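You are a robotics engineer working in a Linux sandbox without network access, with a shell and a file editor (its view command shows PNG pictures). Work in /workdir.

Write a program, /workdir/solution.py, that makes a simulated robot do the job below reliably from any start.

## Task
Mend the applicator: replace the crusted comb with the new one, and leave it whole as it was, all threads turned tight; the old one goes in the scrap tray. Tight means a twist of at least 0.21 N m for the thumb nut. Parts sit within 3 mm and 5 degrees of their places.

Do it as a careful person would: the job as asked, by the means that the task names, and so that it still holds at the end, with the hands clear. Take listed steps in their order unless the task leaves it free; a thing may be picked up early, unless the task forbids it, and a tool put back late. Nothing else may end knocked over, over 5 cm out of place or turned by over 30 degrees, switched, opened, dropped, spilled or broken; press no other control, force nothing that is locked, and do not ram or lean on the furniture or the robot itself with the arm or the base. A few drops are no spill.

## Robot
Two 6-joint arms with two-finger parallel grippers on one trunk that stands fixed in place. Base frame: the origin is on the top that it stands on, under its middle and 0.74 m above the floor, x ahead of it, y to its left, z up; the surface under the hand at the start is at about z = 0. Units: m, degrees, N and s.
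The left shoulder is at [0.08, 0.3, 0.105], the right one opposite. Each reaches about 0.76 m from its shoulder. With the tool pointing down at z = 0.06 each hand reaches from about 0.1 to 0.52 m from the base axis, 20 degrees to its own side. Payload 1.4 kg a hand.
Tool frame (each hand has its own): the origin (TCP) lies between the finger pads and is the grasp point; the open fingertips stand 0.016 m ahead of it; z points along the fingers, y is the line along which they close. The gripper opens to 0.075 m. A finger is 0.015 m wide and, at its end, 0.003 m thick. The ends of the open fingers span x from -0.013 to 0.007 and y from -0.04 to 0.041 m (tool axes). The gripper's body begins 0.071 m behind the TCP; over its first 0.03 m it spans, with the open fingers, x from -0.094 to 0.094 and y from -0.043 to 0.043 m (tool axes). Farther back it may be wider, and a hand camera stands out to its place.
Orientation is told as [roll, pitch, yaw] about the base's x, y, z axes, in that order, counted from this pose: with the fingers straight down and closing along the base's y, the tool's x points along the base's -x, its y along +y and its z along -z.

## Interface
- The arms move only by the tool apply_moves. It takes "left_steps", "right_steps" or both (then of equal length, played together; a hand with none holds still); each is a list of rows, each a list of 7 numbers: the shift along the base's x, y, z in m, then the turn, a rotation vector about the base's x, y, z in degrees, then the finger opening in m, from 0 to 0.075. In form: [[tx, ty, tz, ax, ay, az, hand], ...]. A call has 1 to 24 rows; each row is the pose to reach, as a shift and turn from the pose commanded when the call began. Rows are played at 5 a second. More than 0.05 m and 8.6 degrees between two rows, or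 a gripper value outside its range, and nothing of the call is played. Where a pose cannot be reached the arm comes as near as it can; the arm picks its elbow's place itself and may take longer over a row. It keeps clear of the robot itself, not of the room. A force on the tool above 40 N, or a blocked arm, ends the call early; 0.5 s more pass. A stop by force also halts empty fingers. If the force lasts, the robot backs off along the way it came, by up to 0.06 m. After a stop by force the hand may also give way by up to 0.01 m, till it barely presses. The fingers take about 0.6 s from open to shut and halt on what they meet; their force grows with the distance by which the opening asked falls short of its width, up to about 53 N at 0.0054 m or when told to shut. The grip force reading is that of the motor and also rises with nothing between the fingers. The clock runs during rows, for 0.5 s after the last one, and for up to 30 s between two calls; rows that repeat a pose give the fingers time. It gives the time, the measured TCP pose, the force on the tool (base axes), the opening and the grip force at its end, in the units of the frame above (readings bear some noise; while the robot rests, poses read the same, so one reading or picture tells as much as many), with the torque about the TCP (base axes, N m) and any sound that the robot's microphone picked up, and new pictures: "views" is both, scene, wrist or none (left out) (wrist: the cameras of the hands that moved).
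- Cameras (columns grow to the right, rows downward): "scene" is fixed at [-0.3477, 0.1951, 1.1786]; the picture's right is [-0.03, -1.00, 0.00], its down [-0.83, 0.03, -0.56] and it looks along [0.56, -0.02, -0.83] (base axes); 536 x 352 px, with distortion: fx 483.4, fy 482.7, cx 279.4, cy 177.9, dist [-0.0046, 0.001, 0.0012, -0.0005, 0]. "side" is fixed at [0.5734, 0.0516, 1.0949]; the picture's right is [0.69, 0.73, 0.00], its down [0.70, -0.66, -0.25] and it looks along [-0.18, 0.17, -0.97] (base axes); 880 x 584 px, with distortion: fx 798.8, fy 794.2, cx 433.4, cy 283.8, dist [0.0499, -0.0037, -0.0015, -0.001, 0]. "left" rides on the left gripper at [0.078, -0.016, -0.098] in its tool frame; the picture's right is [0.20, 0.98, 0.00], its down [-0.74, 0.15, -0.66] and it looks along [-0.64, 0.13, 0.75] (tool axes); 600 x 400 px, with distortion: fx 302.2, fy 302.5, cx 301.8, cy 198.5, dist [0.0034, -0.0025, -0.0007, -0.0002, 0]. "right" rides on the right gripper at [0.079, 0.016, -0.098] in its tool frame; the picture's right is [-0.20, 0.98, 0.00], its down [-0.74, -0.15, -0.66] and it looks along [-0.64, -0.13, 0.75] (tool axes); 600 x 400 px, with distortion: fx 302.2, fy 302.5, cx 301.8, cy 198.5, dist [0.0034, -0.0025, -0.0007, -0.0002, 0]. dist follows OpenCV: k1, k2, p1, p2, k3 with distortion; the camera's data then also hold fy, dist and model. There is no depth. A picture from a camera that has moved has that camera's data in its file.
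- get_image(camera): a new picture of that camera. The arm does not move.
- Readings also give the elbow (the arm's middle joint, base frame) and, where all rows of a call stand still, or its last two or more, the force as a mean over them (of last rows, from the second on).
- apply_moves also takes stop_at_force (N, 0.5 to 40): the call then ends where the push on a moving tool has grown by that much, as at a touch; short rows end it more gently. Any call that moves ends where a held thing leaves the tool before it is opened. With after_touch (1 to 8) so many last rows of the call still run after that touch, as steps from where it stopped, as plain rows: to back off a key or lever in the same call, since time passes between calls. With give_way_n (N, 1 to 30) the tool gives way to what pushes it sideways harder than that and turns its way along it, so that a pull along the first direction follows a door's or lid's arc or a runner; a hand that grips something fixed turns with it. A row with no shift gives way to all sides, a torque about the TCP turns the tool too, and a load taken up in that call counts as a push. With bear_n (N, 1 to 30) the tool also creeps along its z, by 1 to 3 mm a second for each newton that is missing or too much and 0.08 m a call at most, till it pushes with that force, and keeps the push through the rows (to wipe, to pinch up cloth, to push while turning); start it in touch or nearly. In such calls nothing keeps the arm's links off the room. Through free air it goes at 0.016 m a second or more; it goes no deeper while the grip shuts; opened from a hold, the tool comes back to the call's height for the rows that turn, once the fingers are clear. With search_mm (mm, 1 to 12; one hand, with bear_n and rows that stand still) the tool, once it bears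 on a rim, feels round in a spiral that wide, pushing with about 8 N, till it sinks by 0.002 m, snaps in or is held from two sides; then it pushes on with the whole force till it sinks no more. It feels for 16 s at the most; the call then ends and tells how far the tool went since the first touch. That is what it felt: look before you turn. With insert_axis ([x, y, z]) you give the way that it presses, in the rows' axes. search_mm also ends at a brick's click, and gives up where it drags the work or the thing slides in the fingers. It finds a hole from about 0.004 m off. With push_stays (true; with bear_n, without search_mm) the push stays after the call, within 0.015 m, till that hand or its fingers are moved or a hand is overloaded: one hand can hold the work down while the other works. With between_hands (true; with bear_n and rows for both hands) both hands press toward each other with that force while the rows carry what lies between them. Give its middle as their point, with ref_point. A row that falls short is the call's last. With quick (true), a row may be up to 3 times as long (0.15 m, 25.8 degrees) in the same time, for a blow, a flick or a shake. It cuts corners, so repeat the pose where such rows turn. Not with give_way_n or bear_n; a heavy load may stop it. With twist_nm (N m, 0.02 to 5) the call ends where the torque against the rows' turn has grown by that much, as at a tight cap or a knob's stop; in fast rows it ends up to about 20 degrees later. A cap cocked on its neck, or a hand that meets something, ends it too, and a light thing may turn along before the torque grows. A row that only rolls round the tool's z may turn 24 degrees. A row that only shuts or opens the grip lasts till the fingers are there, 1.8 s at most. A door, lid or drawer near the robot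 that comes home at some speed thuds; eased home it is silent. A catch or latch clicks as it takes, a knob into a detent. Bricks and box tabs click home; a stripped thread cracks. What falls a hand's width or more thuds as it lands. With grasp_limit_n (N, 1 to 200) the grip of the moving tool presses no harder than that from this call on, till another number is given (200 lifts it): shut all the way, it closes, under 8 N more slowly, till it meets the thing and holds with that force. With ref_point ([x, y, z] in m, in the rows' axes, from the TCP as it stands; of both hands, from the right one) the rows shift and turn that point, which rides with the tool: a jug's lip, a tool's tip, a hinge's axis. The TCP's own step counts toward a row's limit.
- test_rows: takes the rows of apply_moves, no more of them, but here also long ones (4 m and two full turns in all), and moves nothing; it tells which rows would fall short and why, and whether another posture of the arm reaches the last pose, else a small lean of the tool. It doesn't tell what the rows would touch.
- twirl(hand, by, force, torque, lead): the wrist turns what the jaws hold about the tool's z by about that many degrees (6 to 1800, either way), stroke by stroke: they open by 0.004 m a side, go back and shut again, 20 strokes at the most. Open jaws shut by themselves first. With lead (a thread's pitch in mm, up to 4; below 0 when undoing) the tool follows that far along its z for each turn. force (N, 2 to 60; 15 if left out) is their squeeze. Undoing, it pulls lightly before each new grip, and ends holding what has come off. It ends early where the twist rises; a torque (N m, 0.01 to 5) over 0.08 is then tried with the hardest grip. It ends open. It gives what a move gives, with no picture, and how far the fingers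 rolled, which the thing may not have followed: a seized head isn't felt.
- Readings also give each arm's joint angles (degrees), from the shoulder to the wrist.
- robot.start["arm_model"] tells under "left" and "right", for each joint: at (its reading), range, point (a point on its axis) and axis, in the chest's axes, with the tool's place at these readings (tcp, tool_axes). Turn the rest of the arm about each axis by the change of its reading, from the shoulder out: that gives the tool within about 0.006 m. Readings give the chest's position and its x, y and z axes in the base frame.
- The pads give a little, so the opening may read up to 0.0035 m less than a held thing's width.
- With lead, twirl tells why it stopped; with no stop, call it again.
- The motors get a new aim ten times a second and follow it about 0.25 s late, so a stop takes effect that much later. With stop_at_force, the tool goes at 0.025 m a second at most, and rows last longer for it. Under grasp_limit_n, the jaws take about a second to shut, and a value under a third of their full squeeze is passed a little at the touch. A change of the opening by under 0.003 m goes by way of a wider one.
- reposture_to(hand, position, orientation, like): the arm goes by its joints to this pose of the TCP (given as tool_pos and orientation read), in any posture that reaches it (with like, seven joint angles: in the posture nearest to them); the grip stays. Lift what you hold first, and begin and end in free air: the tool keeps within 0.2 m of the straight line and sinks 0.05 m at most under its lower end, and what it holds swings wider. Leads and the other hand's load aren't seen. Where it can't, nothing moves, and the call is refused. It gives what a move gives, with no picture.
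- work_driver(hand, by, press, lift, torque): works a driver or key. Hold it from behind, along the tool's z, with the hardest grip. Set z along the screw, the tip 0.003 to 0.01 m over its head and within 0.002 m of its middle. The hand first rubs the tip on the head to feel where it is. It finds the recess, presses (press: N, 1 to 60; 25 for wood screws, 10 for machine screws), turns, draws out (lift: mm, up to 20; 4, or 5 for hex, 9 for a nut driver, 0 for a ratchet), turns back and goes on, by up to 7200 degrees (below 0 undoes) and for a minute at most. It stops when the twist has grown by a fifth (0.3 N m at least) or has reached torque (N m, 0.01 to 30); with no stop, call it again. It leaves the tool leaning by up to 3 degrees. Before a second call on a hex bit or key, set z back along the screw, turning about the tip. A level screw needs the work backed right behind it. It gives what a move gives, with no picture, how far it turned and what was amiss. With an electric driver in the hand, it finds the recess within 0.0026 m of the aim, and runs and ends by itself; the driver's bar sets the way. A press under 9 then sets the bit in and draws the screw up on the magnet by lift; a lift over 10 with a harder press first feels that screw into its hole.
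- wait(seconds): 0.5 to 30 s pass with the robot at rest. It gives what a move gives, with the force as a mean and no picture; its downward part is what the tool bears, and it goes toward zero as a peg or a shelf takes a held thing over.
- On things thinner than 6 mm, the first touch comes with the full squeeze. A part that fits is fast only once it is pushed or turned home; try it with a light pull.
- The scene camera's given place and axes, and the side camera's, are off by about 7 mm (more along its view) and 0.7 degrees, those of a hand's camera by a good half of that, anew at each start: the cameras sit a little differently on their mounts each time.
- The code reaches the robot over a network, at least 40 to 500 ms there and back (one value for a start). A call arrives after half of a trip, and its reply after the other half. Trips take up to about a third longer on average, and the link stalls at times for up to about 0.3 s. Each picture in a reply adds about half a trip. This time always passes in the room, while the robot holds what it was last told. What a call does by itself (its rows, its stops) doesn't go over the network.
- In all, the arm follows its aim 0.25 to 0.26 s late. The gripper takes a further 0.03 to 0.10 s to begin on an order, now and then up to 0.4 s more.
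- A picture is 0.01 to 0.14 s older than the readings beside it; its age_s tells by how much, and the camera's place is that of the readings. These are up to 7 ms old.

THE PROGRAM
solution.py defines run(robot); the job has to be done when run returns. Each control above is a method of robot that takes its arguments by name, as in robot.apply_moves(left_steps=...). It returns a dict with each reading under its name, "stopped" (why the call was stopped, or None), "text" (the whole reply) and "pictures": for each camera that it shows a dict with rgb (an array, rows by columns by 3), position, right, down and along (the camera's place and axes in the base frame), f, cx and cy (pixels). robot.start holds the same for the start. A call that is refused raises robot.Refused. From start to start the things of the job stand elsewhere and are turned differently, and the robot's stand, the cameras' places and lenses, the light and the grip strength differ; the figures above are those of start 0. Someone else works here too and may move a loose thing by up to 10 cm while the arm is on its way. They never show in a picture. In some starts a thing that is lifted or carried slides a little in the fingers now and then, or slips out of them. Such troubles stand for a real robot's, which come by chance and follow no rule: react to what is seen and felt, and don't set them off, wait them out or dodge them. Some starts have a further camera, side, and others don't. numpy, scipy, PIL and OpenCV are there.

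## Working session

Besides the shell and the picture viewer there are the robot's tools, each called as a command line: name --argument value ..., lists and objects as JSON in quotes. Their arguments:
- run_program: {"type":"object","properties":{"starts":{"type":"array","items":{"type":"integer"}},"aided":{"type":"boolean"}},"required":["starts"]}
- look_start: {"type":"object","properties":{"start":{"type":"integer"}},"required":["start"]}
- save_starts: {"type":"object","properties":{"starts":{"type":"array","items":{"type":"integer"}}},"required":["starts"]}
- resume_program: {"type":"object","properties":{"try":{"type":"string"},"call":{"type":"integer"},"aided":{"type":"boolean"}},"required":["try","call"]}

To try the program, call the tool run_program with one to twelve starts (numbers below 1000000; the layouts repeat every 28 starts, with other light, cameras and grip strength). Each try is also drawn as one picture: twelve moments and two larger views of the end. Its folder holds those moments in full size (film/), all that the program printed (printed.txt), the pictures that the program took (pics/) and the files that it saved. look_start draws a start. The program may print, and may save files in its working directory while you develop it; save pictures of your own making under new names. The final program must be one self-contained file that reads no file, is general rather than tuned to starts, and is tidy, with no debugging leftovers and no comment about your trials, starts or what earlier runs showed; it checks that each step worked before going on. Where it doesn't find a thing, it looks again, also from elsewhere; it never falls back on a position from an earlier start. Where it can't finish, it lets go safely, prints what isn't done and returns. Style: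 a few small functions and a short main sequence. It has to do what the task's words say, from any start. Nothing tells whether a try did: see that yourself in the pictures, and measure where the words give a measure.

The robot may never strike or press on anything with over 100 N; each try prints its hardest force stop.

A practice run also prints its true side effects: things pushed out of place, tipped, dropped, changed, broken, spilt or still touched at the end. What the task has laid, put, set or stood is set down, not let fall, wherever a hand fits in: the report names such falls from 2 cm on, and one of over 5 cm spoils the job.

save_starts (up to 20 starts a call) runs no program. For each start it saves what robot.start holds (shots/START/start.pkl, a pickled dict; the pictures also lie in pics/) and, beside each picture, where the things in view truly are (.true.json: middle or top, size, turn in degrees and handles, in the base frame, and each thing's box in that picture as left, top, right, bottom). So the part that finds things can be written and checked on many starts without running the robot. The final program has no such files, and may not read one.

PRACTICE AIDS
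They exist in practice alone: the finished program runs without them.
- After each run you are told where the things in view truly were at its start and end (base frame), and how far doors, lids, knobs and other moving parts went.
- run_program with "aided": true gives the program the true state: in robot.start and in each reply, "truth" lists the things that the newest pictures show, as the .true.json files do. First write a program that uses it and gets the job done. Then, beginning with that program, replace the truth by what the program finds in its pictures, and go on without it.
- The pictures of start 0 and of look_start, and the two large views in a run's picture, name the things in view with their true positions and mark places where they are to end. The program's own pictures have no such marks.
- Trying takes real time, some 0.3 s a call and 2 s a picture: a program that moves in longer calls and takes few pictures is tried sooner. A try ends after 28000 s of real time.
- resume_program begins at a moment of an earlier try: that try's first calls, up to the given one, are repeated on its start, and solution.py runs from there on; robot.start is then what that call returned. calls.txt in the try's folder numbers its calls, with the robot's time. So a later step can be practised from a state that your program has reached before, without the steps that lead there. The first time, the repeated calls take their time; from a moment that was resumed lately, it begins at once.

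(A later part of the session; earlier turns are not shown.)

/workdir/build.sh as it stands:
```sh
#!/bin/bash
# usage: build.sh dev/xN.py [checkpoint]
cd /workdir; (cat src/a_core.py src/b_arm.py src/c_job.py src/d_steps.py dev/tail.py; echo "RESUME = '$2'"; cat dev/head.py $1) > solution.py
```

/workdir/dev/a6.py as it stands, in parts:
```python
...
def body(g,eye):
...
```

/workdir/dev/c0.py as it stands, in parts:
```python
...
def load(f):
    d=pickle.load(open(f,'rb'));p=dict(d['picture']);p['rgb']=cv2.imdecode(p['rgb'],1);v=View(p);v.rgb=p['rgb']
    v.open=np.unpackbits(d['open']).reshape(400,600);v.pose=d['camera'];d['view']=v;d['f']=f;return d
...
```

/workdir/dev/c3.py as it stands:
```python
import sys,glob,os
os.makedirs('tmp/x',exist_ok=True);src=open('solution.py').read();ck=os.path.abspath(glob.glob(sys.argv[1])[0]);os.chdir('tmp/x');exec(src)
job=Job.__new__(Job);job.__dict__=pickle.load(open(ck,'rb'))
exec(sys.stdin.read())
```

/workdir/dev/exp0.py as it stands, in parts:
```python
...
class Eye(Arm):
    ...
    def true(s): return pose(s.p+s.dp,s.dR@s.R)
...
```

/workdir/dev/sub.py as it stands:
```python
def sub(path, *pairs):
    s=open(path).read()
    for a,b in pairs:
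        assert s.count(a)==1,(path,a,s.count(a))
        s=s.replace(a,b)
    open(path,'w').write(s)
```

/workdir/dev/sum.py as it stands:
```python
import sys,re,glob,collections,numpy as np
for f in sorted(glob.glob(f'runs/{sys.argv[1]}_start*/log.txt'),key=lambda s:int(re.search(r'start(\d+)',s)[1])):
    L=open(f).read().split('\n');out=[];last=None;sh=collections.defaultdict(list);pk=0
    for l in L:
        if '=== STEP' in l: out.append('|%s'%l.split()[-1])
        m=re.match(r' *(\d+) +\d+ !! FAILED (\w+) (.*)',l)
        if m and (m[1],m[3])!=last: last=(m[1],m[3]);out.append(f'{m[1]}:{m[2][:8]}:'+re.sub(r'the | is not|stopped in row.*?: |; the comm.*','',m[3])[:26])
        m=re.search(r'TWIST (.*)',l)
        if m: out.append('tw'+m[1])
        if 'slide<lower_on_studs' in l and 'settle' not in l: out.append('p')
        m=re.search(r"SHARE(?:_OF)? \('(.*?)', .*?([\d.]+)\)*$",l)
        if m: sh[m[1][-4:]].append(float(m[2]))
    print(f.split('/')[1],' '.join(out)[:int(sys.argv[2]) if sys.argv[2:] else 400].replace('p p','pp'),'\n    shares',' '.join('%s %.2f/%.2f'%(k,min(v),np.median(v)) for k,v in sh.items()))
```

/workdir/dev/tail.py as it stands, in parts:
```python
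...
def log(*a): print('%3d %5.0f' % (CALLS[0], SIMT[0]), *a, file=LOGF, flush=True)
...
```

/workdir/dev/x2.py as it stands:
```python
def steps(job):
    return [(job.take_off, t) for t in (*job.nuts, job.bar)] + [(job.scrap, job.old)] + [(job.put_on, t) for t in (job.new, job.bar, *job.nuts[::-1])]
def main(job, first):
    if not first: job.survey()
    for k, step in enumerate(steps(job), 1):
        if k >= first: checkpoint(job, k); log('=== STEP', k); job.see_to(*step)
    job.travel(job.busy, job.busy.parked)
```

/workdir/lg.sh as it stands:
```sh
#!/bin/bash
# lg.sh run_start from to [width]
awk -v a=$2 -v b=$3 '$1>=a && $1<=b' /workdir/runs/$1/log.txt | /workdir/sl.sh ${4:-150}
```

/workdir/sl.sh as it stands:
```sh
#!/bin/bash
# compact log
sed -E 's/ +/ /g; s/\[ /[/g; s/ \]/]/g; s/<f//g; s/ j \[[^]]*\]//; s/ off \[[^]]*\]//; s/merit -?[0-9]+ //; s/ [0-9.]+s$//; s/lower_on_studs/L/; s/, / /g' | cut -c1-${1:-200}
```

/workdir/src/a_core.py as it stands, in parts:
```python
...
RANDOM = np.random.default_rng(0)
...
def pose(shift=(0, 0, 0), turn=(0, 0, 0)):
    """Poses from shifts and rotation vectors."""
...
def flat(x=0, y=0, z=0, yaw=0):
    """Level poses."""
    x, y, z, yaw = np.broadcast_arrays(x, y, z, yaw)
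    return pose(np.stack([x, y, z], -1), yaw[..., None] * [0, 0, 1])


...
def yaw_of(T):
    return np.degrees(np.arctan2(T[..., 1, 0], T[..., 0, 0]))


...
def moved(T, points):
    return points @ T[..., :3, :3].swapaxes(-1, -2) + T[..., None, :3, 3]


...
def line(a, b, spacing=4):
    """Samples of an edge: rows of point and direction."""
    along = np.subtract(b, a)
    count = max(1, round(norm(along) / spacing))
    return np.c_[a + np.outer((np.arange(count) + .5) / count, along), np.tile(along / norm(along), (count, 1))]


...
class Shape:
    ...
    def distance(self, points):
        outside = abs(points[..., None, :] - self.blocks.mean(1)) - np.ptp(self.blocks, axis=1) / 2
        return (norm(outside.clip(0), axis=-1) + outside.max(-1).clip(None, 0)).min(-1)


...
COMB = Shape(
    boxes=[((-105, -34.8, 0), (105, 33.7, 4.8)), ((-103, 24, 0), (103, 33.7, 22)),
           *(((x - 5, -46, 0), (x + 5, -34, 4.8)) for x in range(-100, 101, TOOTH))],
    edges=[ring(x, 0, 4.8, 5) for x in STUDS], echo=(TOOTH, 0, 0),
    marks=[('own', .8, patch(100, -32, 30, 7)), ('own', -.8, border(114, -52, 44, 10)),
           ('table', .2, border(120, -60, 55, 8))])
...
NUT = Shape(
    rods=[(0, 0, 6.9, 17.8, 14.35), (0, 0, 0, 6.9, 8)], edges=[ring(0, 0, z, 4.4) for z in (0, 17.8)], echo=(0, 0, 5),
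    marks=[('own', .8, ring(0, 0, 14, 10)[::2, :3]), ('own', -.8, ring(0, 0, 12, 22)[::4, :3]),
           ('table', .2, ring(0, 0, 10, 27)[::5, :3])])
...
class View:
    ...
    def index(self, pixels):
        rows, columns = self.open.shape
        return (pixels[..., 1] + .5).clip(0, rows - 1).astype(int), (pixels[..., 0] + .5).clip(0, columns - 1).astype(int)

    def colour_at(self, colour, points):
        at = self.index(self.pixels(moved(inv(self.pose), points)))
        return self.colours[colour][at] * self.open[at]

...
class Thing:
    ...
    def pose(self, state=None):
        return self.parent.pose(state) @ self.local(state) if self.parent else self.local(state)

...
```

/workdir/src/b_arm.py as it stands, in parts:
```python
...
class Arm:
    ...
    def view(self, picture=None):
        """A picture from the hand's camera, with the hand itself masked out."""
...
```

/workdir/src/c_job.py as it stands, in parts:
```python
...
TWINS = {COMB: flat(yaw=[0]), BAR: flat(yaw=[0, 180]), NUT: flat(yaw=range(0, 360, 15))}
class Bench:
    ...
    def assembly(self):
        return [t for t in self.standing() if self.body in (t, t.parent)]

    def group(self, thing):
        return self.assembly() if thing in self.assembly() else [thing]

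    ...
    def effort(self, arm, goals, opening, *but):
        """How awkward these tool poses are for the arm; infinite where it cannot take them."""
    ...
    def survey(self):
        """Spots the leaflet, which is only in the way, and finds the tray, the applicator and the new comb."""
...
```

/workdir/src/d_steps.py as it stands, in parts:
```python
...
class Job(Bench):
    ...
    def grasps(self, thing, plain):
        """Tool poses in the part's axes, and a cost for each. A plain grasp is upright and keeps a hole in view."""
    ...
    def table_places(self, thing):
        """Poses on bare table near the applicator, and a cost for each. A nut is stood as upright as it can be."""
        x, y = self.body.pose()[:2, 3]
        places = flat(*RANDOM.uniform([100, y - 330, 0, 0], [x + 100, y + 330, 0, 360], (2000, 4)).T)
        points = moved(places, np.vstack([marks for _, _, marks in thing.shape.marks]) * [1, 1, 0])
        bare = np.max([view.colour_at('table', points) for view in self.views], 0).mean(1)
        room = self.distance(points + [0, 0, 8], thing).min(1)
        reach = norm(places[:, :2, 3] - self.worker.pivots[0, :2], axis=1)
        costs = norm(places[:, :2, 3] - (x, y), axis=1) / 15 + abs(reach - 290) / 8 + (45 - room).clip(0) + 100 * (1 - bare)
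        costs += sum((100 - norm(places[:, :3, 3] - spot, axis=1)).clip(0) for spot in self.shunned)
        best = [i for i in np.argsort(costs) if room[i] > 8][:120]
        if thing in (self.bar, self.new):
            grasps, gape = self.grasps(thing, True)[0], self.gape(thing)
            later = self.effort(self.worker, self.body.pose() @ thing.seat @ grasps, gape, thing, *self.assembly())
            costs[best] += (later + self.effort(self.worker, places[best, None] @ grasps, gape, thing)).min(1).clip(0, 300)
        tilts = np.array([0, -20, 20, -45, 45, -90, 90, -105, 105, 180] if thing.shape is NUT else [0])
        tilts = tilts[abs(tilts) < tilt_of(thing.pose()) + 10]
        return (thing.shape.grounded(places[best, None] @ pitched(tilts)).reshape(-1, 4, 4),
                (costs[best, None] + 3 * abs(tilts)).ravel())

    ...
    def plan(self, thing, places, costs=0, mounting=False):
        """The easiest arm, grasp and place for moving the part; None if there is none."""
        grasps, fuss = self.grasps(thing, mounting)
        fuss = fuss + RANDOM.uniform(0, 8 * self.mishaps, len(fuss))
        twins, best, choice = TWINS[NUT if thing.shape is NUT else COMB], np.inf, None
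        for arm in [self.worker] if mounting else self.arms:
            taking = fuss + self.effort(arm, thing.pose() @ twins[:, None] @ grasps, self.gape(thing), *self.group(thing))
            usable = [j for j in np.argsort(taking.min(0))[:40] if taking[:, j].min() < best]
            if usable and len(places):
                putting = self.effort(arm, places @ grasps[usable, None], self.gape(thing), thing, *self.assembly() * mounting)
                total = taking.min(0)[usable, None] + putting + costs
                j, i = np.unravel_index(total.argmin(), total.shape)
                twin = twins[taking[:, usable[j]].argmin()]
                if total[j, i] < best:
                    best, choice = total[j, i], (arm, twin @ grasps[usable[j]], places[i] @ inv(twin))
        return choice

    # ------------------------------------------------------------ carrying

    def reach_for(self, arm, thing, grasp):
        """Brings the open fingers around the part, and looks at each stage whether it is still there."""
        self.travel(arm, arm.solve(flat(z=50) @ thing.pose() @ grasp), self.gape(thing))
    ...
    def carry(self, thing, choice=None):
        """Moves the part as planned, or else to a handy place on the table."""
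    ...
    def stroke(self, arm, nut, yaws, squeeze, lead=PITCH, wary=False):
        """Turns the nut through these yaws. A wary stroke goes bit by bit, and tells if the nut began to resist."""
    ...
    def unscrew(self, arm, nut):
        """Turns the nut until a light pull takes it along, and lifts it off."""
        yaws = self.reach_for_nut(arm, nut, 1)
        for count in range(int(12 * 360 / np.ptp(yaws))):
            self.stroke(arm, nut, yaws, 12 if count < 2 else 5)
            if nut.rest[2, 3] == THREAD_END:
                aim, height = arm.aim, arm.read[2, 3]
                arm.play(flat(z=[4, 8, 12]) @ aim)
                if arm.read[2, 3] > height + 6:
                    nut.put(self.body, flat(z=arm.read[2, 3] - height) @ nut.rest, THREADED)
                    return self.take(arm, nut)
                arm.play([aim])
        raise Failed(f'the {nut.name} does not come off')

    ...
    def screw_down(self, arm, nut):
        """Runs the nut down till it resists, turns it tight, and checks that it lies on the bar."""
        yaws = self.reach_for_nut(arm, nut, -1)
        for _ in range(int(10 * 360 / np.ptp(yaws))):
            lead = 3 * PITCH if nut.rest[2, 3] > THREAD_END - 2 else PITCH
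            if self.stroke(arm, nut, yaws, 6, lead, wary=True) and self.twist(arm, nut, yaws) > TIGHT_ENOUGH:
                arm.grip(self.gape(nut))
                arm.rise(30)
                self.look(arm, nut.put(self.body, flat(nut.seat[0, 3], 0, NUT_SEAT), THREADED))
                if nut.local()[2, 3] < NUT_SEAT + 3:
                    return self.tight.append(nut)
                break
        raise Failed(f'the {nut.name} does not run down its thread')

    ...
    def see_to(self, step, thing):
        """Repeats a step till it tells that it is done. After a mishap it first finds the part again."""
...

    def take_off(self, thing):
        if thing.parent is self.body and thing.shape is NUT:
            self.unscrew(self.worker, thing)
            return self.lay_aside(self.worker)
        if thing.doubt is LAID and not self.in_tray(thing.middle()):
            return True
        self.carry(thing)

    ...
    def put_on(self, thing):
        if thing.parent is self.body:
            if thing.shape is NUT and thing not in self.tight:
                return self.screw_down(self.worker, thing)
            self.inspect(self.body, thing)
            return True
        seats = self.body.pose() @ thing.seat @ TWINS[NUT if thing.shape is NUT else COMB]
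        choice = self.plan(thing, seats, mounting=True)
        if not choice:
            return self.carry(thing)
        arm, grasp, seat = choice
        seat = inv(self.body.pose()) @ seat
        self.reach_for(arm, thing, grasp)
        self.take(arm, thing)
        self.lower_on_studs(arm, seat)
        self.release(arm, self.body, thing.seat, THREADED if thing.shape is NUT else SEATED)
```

run_program --starts '[0,2,6,7,14,21,26,17]' --aided true

```text
start 0: the program ran to its end; ended at 711 s after 460 calls; force stops 0; side effects: none; picture: runs/019_start0/film.png
truly, at the start (base frame, m): new comb middle [0.201, -0.023, 0.011], turned -119.0 degrees; clamp bar middle [0.403, 0.163, 0.066], turned -135.0 degrees; thumb nut middle [0.453, 0.212, 0.081], turned -135.0 degrees; thumb nut middle [0.354, 0.113, 0.081], turned -135.0 degrees; crusted comb middle [0.399, 0.167, 0.066], turned -135.0 degrees; comb scrap top [0.619, 0.4, 0.004], turned -135.0 degrees; duct tape middle [0.297, -0.438, 0.024], turned -135.0 degrees; applicator leaflet middle [0.527, -0.087, 0.133], turned -144.0 degrees; scrap tray middle [0.619, 0.4, 0.015], turned -135.0 degrees
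truly, at the end (base frame, m): new comb middle [0.4, 0.166, 0.066], turned -135.0 degrees; clamp bar middle [0.402, 0.162, 0.066], turned -135.0 degrees; thumb nut middle [0.453, 0.212, 0.081], turned -98.0 degrees; thumb nut middle [0.354, 0.113, 0.081], turned -56.0 degrees; crusted comb middle [0.615, 0.395, 0.015], turned 46.0 degrees; comb scrap top [0.619, 0.4, 0.004], turned -135.0 degrees; duct tape middle [0.297, -0.438, 0.024], turned -135.0 degrees; applicator leaflet middle [0.527, -0.087, 0.133], turned -144.0 degrees; scrap tray middle [0.619, 0.4, 0.015], turned -135.0 degrees

start 2: the program ran to its end; ended at 722 s after 451 calls; force stops 0; side effects: none; picture: runs/019_start2/film.png
truly, at the start (base frame, m): new comb middle [0.321, -0.213, 0.011], turned 116.0 degrees; clamp bar middle [0.32, 0.2, 0.066], turned -90.0 degrees; thumb nut middle [0.32, 0.27, 0.081], turned -90.0 degrees; thumb nut middle [0.32, 0.13, 0.081], turned -90.0 degrees; crusted comb middle [0.314, 0.2, 0.066], turned -90.0 degrees; comb scrap top [0.305, 0.52, 0.004], turned -90.0 degrees; applicator leaflet middle [0.625, 0.254, 0.133], turned -90.0 degrees; scrap tray middle [0.305, 0.52, 0.015], turned -90.0 degrees; duct tape middle [0.67, -0.3, 0.024], turned -90.0 degrees
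truly, at the end (base frame, m): new comb middle [0.315, 0.199, 0.066], turned -90.0 degrees; clamp bar middle [0.321, 0.199, 0.066], turned -90.0 degrees; thumb nut middle [0.32, 0.27, 0.081], turned -28.0 degrees; thumb nut middle [0.32, 0.13, 0.081], turned -84.0 degrees; crusted comb middle [0.314, 0.519, 0.015], turned -90.0 degrees; comb scrap top [0.305, 0.52, 0.004], turned -90.0 degrees; scrap tray middle [0.305, 0.52, 0.015], turned -90.0 degrees; duct tape middle [0.67, -0.3, 0.024], turned -90.0 degrees; applicator leaflet middle [0.625, 0.254, 0.133], turned -90.0 degrees

start 6: the program ran to its end; ended at 728 s after 453 calls; force stops 0; side effects: none; picture: runs/019_start6/film.png
truly, at the start (base frame, m): new comb middle [0.186, -0.055, 0.011], turned 131.0 degrees; clamp bar middle [0.32, 0.2, 0.066], turned -90.0 degrees; thumb nut middle [0.32, 0.27, 0.081], turned -90.0 degrees; thumb nut middle [0.32, 0.13, 0.081], turned -90.0 degrees; crusted comb middle [0.314, 0.2, 0.066], turned -90.0 degrees; comb scrap top [0.305, 0.52, 0.004], turned -90.0 degrees; applicator leaflet middle [0.602, 0.14, 0.133], turned -108.0 degrees; scrap tray middle [0.305, 0.52, 0.015], turned -90.0 degrees; duct tape middle [0.67, -0.3, 0.024], turned -90.0 degrees
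truly, at the end (base frame, m): new comb middle [0.315, 0.201, 0.066], turned -90.0 degrees; clamp bar middle [0.321, 0.2, 0.066], turned -90.0 degrees; thumb nut middle [0.32, 0.27, 0.081], turned -42.0 degrees; thumb nut middle [0.32, 0.13, 0.081], turned -109.0 degrees; crusted comb middle [0.306, 0.524, 0.015], turned 89.0 degrees; scrap tray middle [0.305, 0.52, 0.015], turned -90.0 degrees; duct tape middle [0.67, -0.3, 0.024], turned -90.0 degrees

start 7: the program ran to its end; ended at 934 s after 471 calls; force stops 0; side effects: none; picture: runs/019_start7/film.png
truly, at the start (base frame, m): new comb middle [0.227, -0.117, 0.011], turned 150.0 degrees; clamp bar middle [0.32, 0.2, 0.066], turned -90.0 degrees; thumb nut middle [0.32, 0.27, 0.081], turned -90.0 degrees; thumb nut middle [0.32, 0.13, 0.081], turned -90.0 degrees; crusted comb middle [0.314, 0.2, 0.066], turned -90.0 degrees; comb scrap top [0.305, 0.52, 0.004], turned -90.0 degrees; scrap tray middle [0.305, 0.52, 0.015], turned -90.0 degrees; applicator leaflet middle [0.61, 0.104, 0.133], turned -83.0 degrees; duct tape middle [0.67, -0.3, 0.024], turned -90.0 degrees
truly, at the end (base frame, m): new comb middle [0.314, 0.201, 0.066], turned -90.0 degrees; clamp bar middle [0.321, 0.201, 0.066], turned -90.0 degrees; thumb nut middle [0.32, 0.27, 0.081], turned -122.0 degrees; thumb nut middle [0.32, 0.13, 0.081], turned 21.0 degrees; crusted comb middle [0.308, 0.525, 0.015], turned 90.0 degrees; comb scrap top [0.305, 0.52, 0.004], turned -90.0 degrees; scrap tray middle [0.305, 0.52, 0.015], turned -90.0 degrees; duct tape middle [0.67, -0.3, 0.024], turned -90.0 degrees; applicator leaflet middle [0.61, 0.104, 0.133], turned -83.0 degrees

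start 14: the program ran to its end; ended at 891 s after 465 calls; force stops 0; side effects: none; picture: runs/019_start14/film.png
truly, at the start (base frame, m): new comb middle [0.103, -0.112, 0.011], turned 61.0 degrees; clamp bar middle [0.332, 0.092, 0.066], turned -135.0 degrees; thumb nut middle [0.382, 0.141, 0.081], turned -135.0 degrees; thumb nut middle [0.283, 0.042, 0.081], turned -135.0 degrees; crusted comb middle [0.328, 0.096, 0.066], turned -135.0 degrees; comb scrap top [0.548, 0.329, 0.004], turned -135.0 degrees; scrap tray middle [0.548, 0.329, 0.015], turned -135.0 degrees; applicator leaflet middle [0.544, -0.083, 0.133], turned -141.0 degrees; duct tape middle [0.226, -0.509, 0.024], turned -135.0 degrees
truly, at the end (base frame, m): new comb middle [0.329, 0.096, 0.066], turned -135.0 degrees; clamp bar middle [0.333, 0.092, 0.066], turned -135.0 degrees; thumb nut middle [0.382, 0.141, 0.081], turned -179.0 degrees; thumb nut middle [0.283, 0.042, 0.081], turned -103.0 degrees; crusted comb middle [0.549, 0.328, 0.015], turned 45.0 degrees; comb scrap top [0.548, 0.329, 0.004], turned -135.0 degrees; applicator leaflet middle [0.544, -0.083, 0.133], turned -141.0 degrees; duct tape middle [0.226, -0.509, 0.024], turned -135.0 degrees; scrap tray middle [0.548, 0.329, 0.015], turned -135.0 degrees

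start 21: the program ran to its end; ended at 677 s after 452 calls; force stops 0; side effects: none; picture: runs/019_start21/film.png
truly, at the start (base frame, m): new comb middle [0.363, -0.249, 0.011], turned 81.0 degrees; clamp bar middle [0.27, 0.15, 0.066], turned -90.0 degrees; thumb nut middle [0.27, 0.22, 0.081], turned -90.0 degrees; thumb nut middle [0.27, 0.08, 0.081], turned -90.0 degrees; crusted comb middle [0.264, 0.15, 0.066], turned -90.0 degrees; comb scrap top [0.255, 0.47, 0.004], turned -90.0 degrees; scrap tray middle [0.255, 0.47, 0.015], turned -90.0 degrees; duct tape middle [0.62, -0.35, 0.024], turned -90.0 degrees; applicator leaflet middle [0.556, 0.101, 0.133], turned -85.0 degrees; work gloves middle [0.609, 0.598, 0.013], turned -98.0 degrees
truly, at the end (base frame, m): new comb middle [0.264, 0.15, 0.066], turned -90.0 degrees; clamp bar middle [0.27, 0.149, 0.066], turned -91.0 degrees; thumb nut middle [0.27, 0.22, 0.081], turned -176.0 degrees; thumb nut middle [0.27, 0.08, 0.081], turned -103.0 degrees; crusted comb middle [0.262, 0.453, 0.015], turned 90.0 degrees; comb scrap top [0.255, 0.47, 0.004], turned -90.0 degrees; scrap tray middle [0.255, 0.47, 0.015], turned -90.0 degrees; duct tape middle [0.62, -0.35, 0.024], turned -90.0 degrees

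start 26: the program ran to its end; ended at 872 s after 554 calls; force stops 0; side effects: none; picture: runs/019_start26/film.png
truly, at the start (base frame, m): new comb middle [0.338, -0.26, 0.011], turned 86.0 degrees; clamp bar middle [0.27, 0.15, 0.066], turned -90.0 degrees; thumb nut middle [0.27, 0.22, 0.081], turned -90.0 degrees; thumb nut middle [0.27, 0.08, 0.081], turned -90.0 degrees; crusted comb middle [0.264, 0.15, 0.066], turned -90.0 degrees; comb scrap top [0.255, 0.47, 0.004], turned -90.0 degrees; applicator leaflet middle [0.549, 0.167, 0.133], turned -85.0 degrees; duct tape middle [0.62, -0.35, 0.024], turned -90.0 degrees; scrap tray middle [0.255, 0.47, 0.015], turned -90.0 degrees; work gloves middle [0.609, 0.598, 0.013], turned -98.0 degrees
truly, at the end (base frame, m): new comb middle [0.265, 0.15, 0.066], turned -90.0 degrees; clamp bar middle [0.271, 0.149, 0.066], turned -90.0 degrees; thumb nut middle [0.27, 0.22, 0.081], turned -92.0 degrees; thumb nut middle [0.27, 0.08, 0.081], turned -109.0 degrees; crusted comb middle [0.26, 0.478, 0.015], turned 90.0 degrees; comb scrap top [0.255, 0.47, 0.004], turned -90.0 degrees; scrap tray middle [0.255, 0.47, 0.015], turned -90.0 degrees; applicator leaflet middle [0.549, 0.167, 0.133], turned -85.0 degrees; duct tape middle [0.62, -0.35, 0.024], turned -90.0 degrees

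start 17: the program ran to its end; ended at 780 s after 458 calls; force stops 0; side effects: none; picture: runs/019_start17/film.png
truly, at the start (base frame, m): new comb middle [0.131, -0.044, 0.011], turned -128.0 degrees; clamp bar middle [0.368, 0.127, 0.066], turned -135.0 degrees; thumb nut middle [0.417, 0.177, 0.081], turned -135.0 degrees; thumb nut middle [0.318, 0.078, 0.081], turned -135.0 degrees; crusted comb middle [0.363, 0.132, 0.066], turned -135.0 degrees; comb scrap top [0.583, 0.364, 0.004], turned -135.0 degrees; scrap tray middle [0.583, 0.364, 0.015], turned -135.0 degrees; duct tape middle [0.262, -0.474, 0.024], turned -135.0 degrees; applicator leaflet middle [0.56, -0.017, 0.133], turned -132.0 degrees
truly, at the end (base frame, m): new comb middle [0.364, 0.13, 0.066], turned -135.0 degrees; clamp bar middle [0.368, 0.126, 0.066], turned -135.0 degrees; thumb nut middle [0.417, 0.177, 0.081], turned -165.0 degrees; thumb nut middle [0.318, 0.078, 0.081], turned -151.0 degrees; crusted comb middle [0.576, 0.366, 0.015], turned 45.0 degrees; comb scrap top [0.583, 0.364, 0.004], turned -135.0 degrees; duct tape middle [0.262, -0.474, 0.024], turned -135.0 degrees; applicator leaflet middle [0.56, -0.017, 0.133], turned -132.0 degrees; scrap tray middle [0.583, 0.364, 0.015], turned -135.0 degrees
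```

```bash
cd /workdir; python dev/sum.py 019 900
```

```text
019_start0 |1 |2 |3 |4 |5 pp pp |6 p |7 p tw0.45 |8 p tw0.44 
    shares rass 1.00/1.00  nut 0.54/0.66 able 1.00/1.00 dark 0.93/0.97  bar 0.57/0.63 grey 0.70/0.88 comb 0.66/0.77 red 0.68/0.84 tray 0.93/0.93 ange 0.78/0.85
019_start2 |1 |2 |3 |4 |5 p |6 p |7 p tw0.45 |8 p tw0.43 
    shares rass 1.00/1.00  nut 0.48/0.63 able 0.81/1.00 dark 0.95/0.98  bar 0.61/0.70 grey 0.68/0.84 comb 0.53/0.70 red 0.60/0.80 tray 0.82/0.82 ange 0.74/0.93
019_start6 |1 |2 |3 |4 |5 p |6 p |7 pp pp pp tw0.58 |8 p tw0.52 
    shares rass 1.00/1.00  nut 0.40/0.65 able 1.00/1.00 dark 0.89/0.98  bar 0.56/0.69 grey 0.69/0.77 comb 0.69/0.79 red 0.60/0.80 tray 0.82/0.82 ange 0.87/0.97
019_start7 |1 |2 108:unscrew:fingers missed second nut |3 |4 |5 p |6 p |7 p tw0.48 |8 p tw0.49 
    shares rass 0.92/1.00  nut 0.39/0.62 able 1.00/1.00 dark 0.92/0.98  bar 0.51/0.67 grey 0.63/0.77 comb 0.64/0.75 red 0.60/0.80 tray 0.71/0.71 ange 0.80/0.93
019_start14 |1 |2 |3 |4 |5 p |6 196:reach_fo:clamp bar where it was p |7 p tw0.42 |8 p tw0.43 
    shares rass 1.00/1.00  nut 0.56/0.71 able 1.00/1.00 dark 0.92/0.97  bar 0.66/0.78 grey 0.70/0.80 comb 0.66/0.75 red 0.71/0.85 tray 0.89/0.89 ange 0.78/0.97
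019_start17 |1 |2 |3 |4 |5 pp |6 pp |7 pp tw0.52 |8 p tw0.44 
    shares rass 1.00/1.00  nut 0.50/0.61 able 1.00/1.00 dark 0.93/0.96  bar 0.56/0.65 grey 0.70/0.80 comb 0.68/0.79 red 0.79/0.90 tray 0.60/0.60 ange 0.76/0.85
019_start21 |1 |2 |3 |4 |5 p |6 p |7 p tw0.65 |8 p tw0.48 
    shares rass 0.78/1.00  nut 0.56/0.68 able 1.00/1.00 dark 0.91/0.99  bar 0.61/0.70 grey 0.53/0.73 comb 0.67/0.81 red 0.65/0.82 tray 0.84/0.84 ange 0.77/0.98
019_start26 |1 |2 |3 |4 |5 p |6 p |7 p tw0.52 |8 p tw0.58 
    shares rass 0.05/1.00  nut 0.53/0.66 able 1.00/1.00 dark 0.92/0.99  bar 0.61/0.69 grey 0.65/0.73 comb 0.60/0.80 red 0.58/0.79 tray 0.84/0.84 ange 0.75/1.00
```

```bash
cd /workdir && grep -ho "{'.*" runs/019_*/log.txt | sort | uniq -c | cut -c1-200 | head; python - <<'E'
import json
for t in json.load(open('shots/2/pics/000_scene.true.json'))['things']:
    if 'scrap' in t['name']: print(t)
E
for s in 21 6; do grep "screw_down\|TWIST" runs/019_start$s/log.txt | grep -B9 TWIST | head -10 | ./sl.sh 150; done; ./lg.sh 019_start7 97 109 150 | grep -v "SHARE\|fit "; grep "=== STEP" runs/019_start26/log.txt | tr '\n' ' '
```

```text
{'name': 'comb scrap', 'top': [0.305, 0.52, 0.004], 'size': [0.264, 0.134], 'yaw': -90.0}
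{'name': 'scrap tray', 'centre': [0.305, 0.52, 0.015], 'size': [0.27, 0.14, 0.03], 'yaw': -90.0, 'tilt': 0, 'foot_top_z': [0.0, 0.03], 'box': [274, 81, 311, 133]}
320 489 l stroke<screw_down 2 at [268.5 77.8 95.2] err [-0.8 0.1 0.2 -0.3 0.4 0.3] F [2.9 -1.7 0.6] Mz 0.07 w 28.6 54.7 
321 492 l wind_back<stroke<screw_down 13 at [270.4 78.6 96.1] err [1.3 1. 0.3 0.2 0.5 -0.2] F [1.2 -1.4 1.5] Mz -0.1 w 38.8 0.1 
322 494 l stroke<screw_down 3 at [269.2 77.9 96.1] err [0.1 0.4 0.2 0.3 0.3 -0.3] F [0.6 0.3 0.6] Mz -0.03 w 28.0 54.4 
323 495 l stroke<screw_down 2 at [269.6 77.6 96.] err [0.5 0.1 0.1 0.2 -0.2 0.1] F [-1.7 2.9 -1.2] Mz 0.08 w 28.0 54.7 
324 496 l stroke<screw_down 2 at [269.8 77.7 95.9] err [0.6 0.1 0.2 -0. -0.1 0.6] F [-5.2 4.4 -0.8] Mz 0.15 w 28.0 54.4 
325 497 l stroke<screw_down 2 at [269.5 75.4 95.8] err [0.3 -2.4 0.4 -0.1 -0.3 5.] F [1.6 -2.3 1.3] Mz 0.74 w 28.4 55.8 
327 501 l twist<g<screw_down 5 at [269.4 77.5 96.2] err [0.2 -0.1 0.3 0.3 0.2 -0.3] F [-0.1 0.1 0.6] Mz 0.01 w 38.5 0.2 
329 504 l twist<g<screw_down 3 at [269.6 77.3 96.1] err [0.4 -0.3 0.2 0.4 0.4 3.1] F [-1.0 -0.8 -0.2] Mz 0.38 w 28.7 56.2 
330 505 l twist<g<screw_down 3 at [269.4 77.2 96.3] err [0.3 -0.4 0.3 0.5 0.6 4.6] F [-2.0 -1.2 0.1] Mz 0.66 w 28.5 56.2 
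330 505 TWIST 0.65
317 537 l stroke<screw_down 2 at [315.8 129.1 95.1] err [-1.7 -0.9 -0.8 0.5 0.2 0.2] F [-3.8 2.5 -0.4] Mz 0.08 w 28.8 49.6 
318 538 l stroke<screw_down 2 at [314.9 128.3 95.3] err [-2.6 -1.7 -0.5 0.3 0.3 0.4] F [-0.8 0.1 1.2] Mz 0.07 w 28.8 49.4 
319 539 l stroke<screw_down 2 at [316.5 126.8 95.1] err [-1. -3.2 -0.5 -0.2 0. 1.6] F [-3.9 2.8 -1.2] Mz 0.28 w 28.4 47.6 
321 544 l twist<g<screw_down 5 at [316.1 129.4 95.9] err [-1.4 -0.5 -0.1 0.3 0.2 -0.3] F [-0.6 -0.2 -0.3] Mz 0.01 w 38.7 0.1 
323 546 l twist<g<screw_down 3 at [316.8 128.9 96.1] err [-0.7 -1.1 0.1 -0.1 0.3 2.] F [-1.9 -1.1 -0.3] Mz 0.31 w 28.7 50.6 
324 547 l twist<g<screw_down 3 at [316.9 128.8 96.] err [-0.6 -1.1 0. 0.1 0.3 1.8] F [1.4 0.0 0.4] Mz 0.21 w 28.6 50.5 
325 548 l twist<g<screw_down 3 at [316.7 129.1 95.9] err [-0.8 -0.9 -0.1 0.4 0.4 1.7] F [0.9 -0.4 -0.2] Mz 0.24 w 28.3 49.7 
326 550 l twist<g<screw_down 3 at [317.3 129.4 96.1] err [-0.2 -0.5 0.1 0.6 0.7 2.8] F [-1.7 -1.0 -0.3] Mz 0.41 w 28.2 49.3 
327 551 l twist<g<screw_down 3 at [317.9 129.6 95.8] err [0.4 -0.3 -0.2 0.4 0.6 4.2] F [-2.0 -0.5 0.1] Mz 0.59 w 28.7 49.8 
327 551 TWIST 0.58
 97 228 l stroke<unscrew 3 at [320.1 127.3 98.3] err [-1.5 -0.3 -0.5 0.2 0.6 0.2] F [1.1 -1.5 0.3] Mz 0.07 w 29.1 51.6 
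 98 231 l stroke<unscrew 10 at [324.8 127.6 100.6] err [3.3 0.3 1.2 1.1 -0.6 0.4] F [3.5 -3.1 2.5] Mz -0.08 w 29.2 51.9 
 99 232 l unscrew<take_off 3 at [324. 128.4 101.] err [2.5 1.1 -10.5 1.4 -0. 0.4] F [-0.6 0.8 -9.8] Mz 0.06 w 28.9 51.5 
100 233 l unscrew<take_off 1 at [325.2 127.6 100.6] err [3.7 0.3 1.2 1.1 -0.4 0.4] F [3.4 -0.6 3.8] Mz -0.02 w 28.9 51.1 
101 236 l wind_back<stroke<unscrew 13 at [321.1 125.5 100.7] err [-0.5 -2.1 1.3 0. 0.4 0.3] F [2.6 -2.6 0.8] Mz 0.03 w 38.8 0.0 
102 239 l stroke<unscrew 3 at [320.3 127.4 98.6] err [-1.3 -0.2 -0.8 -0. 0.5 0.1] F [0.5 -0.2 0.4] Mz 0.01 w 29.0 57.0 
103 242 l stroke<unscrew 10 at [324.3 127.2 100.8] err [2.8 -0.2 0.7 0.8 -0.7 0.2] F [4.2 -1.9 2.9] Mz -0.03 w 29.0 57.1 
104 243 l unscrew<take_off 3 at [320.7 129.3 106.7] err [-0.9 1.9 -5.5 1.4 0.4 0.2] F [1.1 -0.1 -2.0] Mz 0.01 w 29.0 57.7 
105 244 l unscrew<take_off 1 at [322.2 128.2 104.] err [0.6 0.8 3.8 1.2 -0.1 0.2] F [2.6 0.1 5.9] Mz 0.04 w 29.0 57.3 
106 248 l wind_back<stroke<unscrew 13 at [321.6 125.1 98.8] err [-0. -2.5 -0.6 -0.2 0.5 0.1] F [1.2 -1.2 0.9] Mz 0.07 w 38.1 0.1 
107 249 l stroke<unscrew 3 at [321.6 125.6 98.9] err [-0. -2. -0.5 -0.2 0.5 0.2] F [0.6 0.2 0.1] Mz 0.0 w 25.1 0.1 
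108 252 l stroke<unscrew 10 at [321.9 126.6 100.2] err [0.4 -0.8 0. 0.5 0.2 0.3] F [4.0 -2.3 2.0] Mz -0.06 w 25.1 0.2 
108 252 !! FAILED unscrew the fingers missed the second nut
108 252 !! FAILED take_off the fingers missed the second nut
108 252 > free_hand
109 254 l slide<riseree_hand 5 at [321.7 126.1 135.3] err [-0.3 -0.5 0.3 0.1 -0.1 -0.] F [-1.5 0.0 -0.6] Mz -0.02 w 25.1 0.0 
109 254 > find_again second nut
109 254 > find second nut
109 254 > recognise second nut
 10    20 === STEP 1  62   129 === STEP 2 114   238 === STEP 3 133   266 === STEP 4 155   299 === STEP 5 289   478 === STEP 6 319   518 === STEP 7 435   689 === STEP 8 
```

```bash
cd /workdir && grep -il "thud\|sound\|crack" runs/*/log.txt runs/*/printed.txt | head -3; python - <<'E'
import glob,re
R=[]
for f in glob.glob('runs/01[789]_*/log.txt'):
    L=[l for l in open(f) if re.search(r' [lr] [a-z_]+<',l)]
    for a,b in zip(L,L[1:]):
        if re.search(r' l unscrew<\S+ 3 at',b):
            z=[float(re.search(r'at \[([^\]]*)\]',x).group(1).split()[2]) for x in (a,b)]
            R.append((round(z[1]-z[0],1),float(re.search(r'F \[([^\]]*)\]',b).group(1).split(',')[2])))
R.sort(); print(len(R),[r for r in R if 1.2<r[0]<9])
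E
./lg.sh 019_start26 155 289 170 | grep "> put_on\|grip<" | cut -c1-70 | tr '\n' '|'; grep -B3 "brass.*0.05" runs/019_start26/log.txt | ./sl.sh 150
```

```text
96 [(5.9, -2.0), (6.5, -3.9), (6.7, -1.4), (7.0, -2.5), (7.4, -3.1), (7.4, -1.3), (7.5, -2.6), (7.5, -2.4), (7.5, -2.4), (7.5, -1.8), (7.7, -0.9), (7.8, -2.8), (7.9, -2.7), (8.1, -2.1), (8.1, -1.2), (8.2, -3.5), (8.2, -2.3), (8.2, -1.0), (8.3, -2.3), (8.3, -1.1), (8.3, -1.1), (8.4, -1.2), (8.5, -2.2), (8.5, -1.1), (8.6, -1.1), (8.8, -2.6), (8.8, -2.0), (8.8, -1.8), (8.8, -0.9), (8.9, -2.6), (8.9, -0.6)]
155 299 > put_on new comb|165 316 r grip<take 1 at [302.2 -296. 23.8] err [-0.3 -0.5 -0.2 -0.1 -|171 325 r grip<release<set_down 1 at [343.5 -127.1 22.8] err [1.7 1.5 |173 326 > put_on new comb|185 348 l grip<take 1 at [337.3 -91.8 23.4] err [-0.3 0.1 -0.3 0.2 0.2|191 356 l grip<release<set_down 1 at [343.4 -87.6 23.6] err [0.2 0.6 2|193 357 > put_on new comb|202 368 l grip<take 1 at [344. -70. 24.] err [0. -0.2 0.2 -0.2 0.2 -0.|208 376 l grip<release<set_down 1 at [338. -93.1 23.3] err [-1.1 -1.2 |210 378 > put_on new comb|220 390 l grip<take 1 at [338.2 -92.3 23.3] err [0.6 -0.3 -0.6 0.1 -0.|226 398 l grip<release<set_down 1 at [322.4 -86.2 21.4] err [-2. 0.6 2|228 400 > put_on new comb|249 422 l grip<take 1 at [331.4 -104. 24.5] err [1.5 -0.4 0.4 -0.3 -0.|255 432 l grip<release<set_down 1 at [351.9 -118.3 23.3] err [1.6 -0. |257 433 > put_on new comb|272 453 l grip<take 1 at [326.3 -143.5 23.] err [0.6 0. -1. 0.3 0.1 -0|285 474 l grip<release<put_on 1 at [300.4 159.4 78.8] err [-0.7 -1.8 3|286 475 > put_on new comb|289 478 > put_on clamp bar|434 689 fit applicator 5 n 769 share 0.66 change [-0.4 2.5 -2. -0.5 -0.2 -0.] local [272.1 141.8 -0.1 -0.2 -0.1 -90.1]
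435 689 fit fingers 1 n 174 share 0.85 change [-0. 0. 0. -0. -0. -0.] local [3. 2.8 -5.6 -0.2 -0.1 -0.3]
435 689 fit applicator 5 n 768 share 0.67 change [0. 0. -0.1 -0. 0. -0.] local [272.1 141.8 -0.1 -0.2 -0.1 -90.1]
435 689 SHARE_OF ('brass' 19 np.float64(0.05))
```

```bash
cd /workdir && python dev/c3.py 'runs/019_start26/ck05*' <<'E'
t=job.new
for u in job.things: print(u.name,u.pose()[:2,3],yaw_of(u.pose()).round(),end='; ')
print()
P,c=job.table_places(t)
o=np.argsort(c)
print(np.c_[P[o,:2,3],yaw_of(P[o]),c[o]][::6].round().astype(int).tolist())
g,gape=job.grasps(t,True)[0],job.gape(t)
print(job.effort(job.worker, job.body.pose() @ t.seat @ g, gape, t, *job.assembly()))
print(job.effort(job.worker, P[o[:8],None] @ g, gape, t).T)
import matplotlib; matplotlib.use('Agg'); import matplotlib.pyplot as plt
cells=np.mgrid[-50:700:4.,-400:700:4.,0:1].reshape(3,-1).T
b=np.max([v.colour_at('table',cells) for v in job.views],0)
plt.figure(figsize=(10,7)); plt.scatter(-cells[:,1],cells[:,0],c=b,s=6,marker='s',cmap='gray')
for u in job.things: p=moved(u.pose(),u.shape.points); plt.plot(-p[:,1],p[:,0],'.',ms=1)
plt.scatter(-P[:,1,3],P[:,0,3],c=c,cmap='jet'); plt.axis('equal'); plt.savefig('../m.png',dpi=80)
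E
```

```text
applicator [272.5 145.9] -90.0; fitting [272.7 146. ] -90.0; crusted comb [256.1 483.1] 90.0; new comb [ 349.7 -286.6] 87.0; clamp bar [ 191.3 -116.6] 3.0; first nut [150.4   9.6] -162.0; second nut [134.6  92.6] -172.0; scrap tray [259.9 477.7] -90.0; leaflet [552.9 145.2] -86.0; robot [0. 0.] 0.0; 
[[370, -184, 32, 400]]
[5.1 inf]
[[inf inf inf inf]
 [inf inf inf inf]]Traceback (most recent call last):
  File "/workdir/dev/c3.py", line 4, in <module>
    exec(sys.stdin.read())
    ~~~~^^^^^^^^^^^^^^^^^^
  File "<string>", line 10, in <module>
ModuleNotFoundError: No module named 'matplotlib'
```

View /workdir/tmp/m.png

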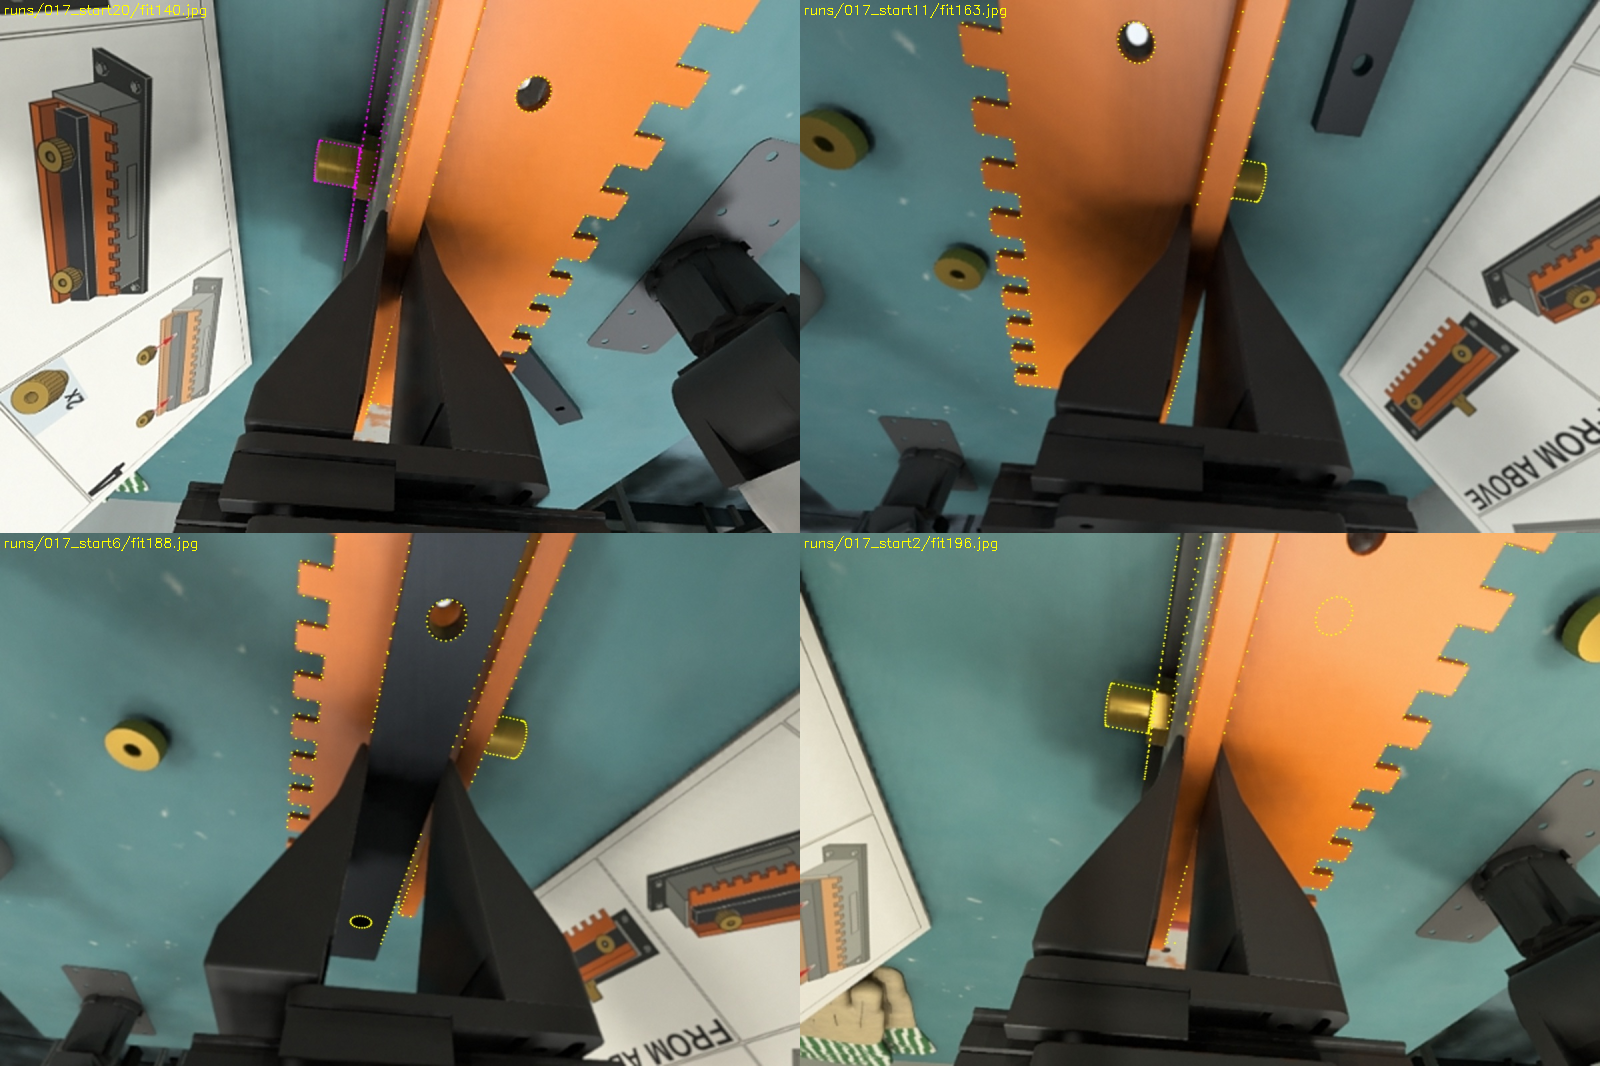

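```bash
cd /workdir && python - <<'E'
exec(open('dev/sub.py').read())
s=open('src/d_steps.py').read()
a=s.index("        x, y = self.body.pose()[:2, 3]\n");b=s.index("        costs += sum((100")
s=s[:a]+'''        cells = np.moveaxis(np.mgrid[-800:1100:8., -800:1100:8., :1], 0, -1)[:, :, 0]
        bare = np.max([view.colour_at('table', cells) for view in self.views], 0)
        bearing, reach, yaw = RANDOM.uniform([-95, 150, 0], [95, 560, 360], (20000, 3)).T
        places = flat(*self.worker.pivots[0, :2], yaw=bearing) @ flat(reach, yaw=yaw)
        under = moved(places, np.vstack([marks for _, _, marks in thing.shape.marks])) - cells[0, 0]
        under = tuple(np.rint(under[..., :2] / 8).astype(int).T)
        room = self.distance(cells + [0, 0, 8], thing)[under].min(0)
        costs = abs(reach - 290) / 8 + (45 - room).clip(0) + 300 * (1 - bare[under].mean(0))
        costs += norm((places - self.body.pose())[:, :3, 3], axis=1) / 15
'''+s[b:]
open('src/d_steps.py','w').write(s)
sub('src/d_steps.py',
("        best = [i for i in np.argsort(costs) if room[i] > 8][:120]\n","""        best = np.argsort(costs + 1000 * (room < 10))[(np.arange(150) ** 1.35).astype(int)]
        best = best[room[best] >= 10]
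"""),
("self.stroke(arm, nut, yaws, 6, lead","self.stroke(arm, nut, yaws, 4.5, lead"),
("flat(z=[4, 8, 12]) @ aim","flat(z=[4, 9, 14]) @ aim"),("height + 6:","height + 4:"),
("""        seats = self.body.pose() @ thing.seat @ TWINS[NUT if thing.shape is NUT else COMB]
        choice = self.plan(thing, seats, mounting=True)
""","""        choice = self.plan_mounting(thing)
"""),
("""        return choice

    # ---""","""        return choice

    def plan_mounting(self, thing):
        return self.plan(thing, self.body.pose() @ thing.seat @ TWINS[thing.shape], mounting=True)

    # ---"""),
("""    def take_off(self, thing):
""","""    def lay_ready(self, thing):
        return self.plan_mounting(thing) or self.carry(thing)

    def take_off(self, thing):
"""))
sub('dev/x2.py',("    if not first: job.survey()","    if not first: job.survey(); job.see_to(job.lay_ready, job.new)"))
E
cat > dev/map.py <<'E'
def draw(job,t):
    t0=time.time();P,c=job.table_places(t);print(t.name,len(c),np.sort(c)[:60:10],time.time()-t0)
    cells=np.moveaxis(np.mgrid[700:-150:-2.,800:-450:-2.,0:1],0,-1)[:,:,0]
    im=np.dstack([np.uint8(60+120*np.max([v.colour_at('table',cells) for v in job.views],0))]*3)
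    px=lambda p:(int((800-p[1])/2),int((700-p[0])/2))
    for u in job.things:
        for p in moved(u.pose(),u.shape.points): cv2.circle(im,px(p),0,(0,255,255))
    for k,i in enumerate(np.argsort(c)):
        a,b=moved(P[i],np.array([[0,0,0],[20,0,0]])); cv2.line(im,px(a),px(b),(0,0,255) if k<10 else (255,0,0) if c[i]<300 else (0,0,0))
    return im
E
./build.sh dev/x2.py; for a in "26 5 new" "0 3 bar" "21 3 bar" "14 5 new"; do set -- $a; python dev/c3.py "runs/019_start$1/ck0$2*" <<E
exec(open('/workdir/dev/map.py').read()); cv2.imwrite('../map$1.png',draw(job,job.$3))
E
done; python mont.py tmp/m.jpg 2 625 tmp/map{26,0,21,14}.png
```

```text
new comb 150 [42.5 54.4 60.9 65.8 71.2 74.1] 0.4527904987335205
clamp bar 150 [28.4 32.7 35.5 38.2 39.8 42.3] 0.44281911849975586
clamp bar 150 [40.  48.8 52.8 55.9 57.2 60.4] 0.5035908222198486
new comb 150 [55.2 65.  68.6 74.9 81.8 88.3] 0.3791790008544922
```

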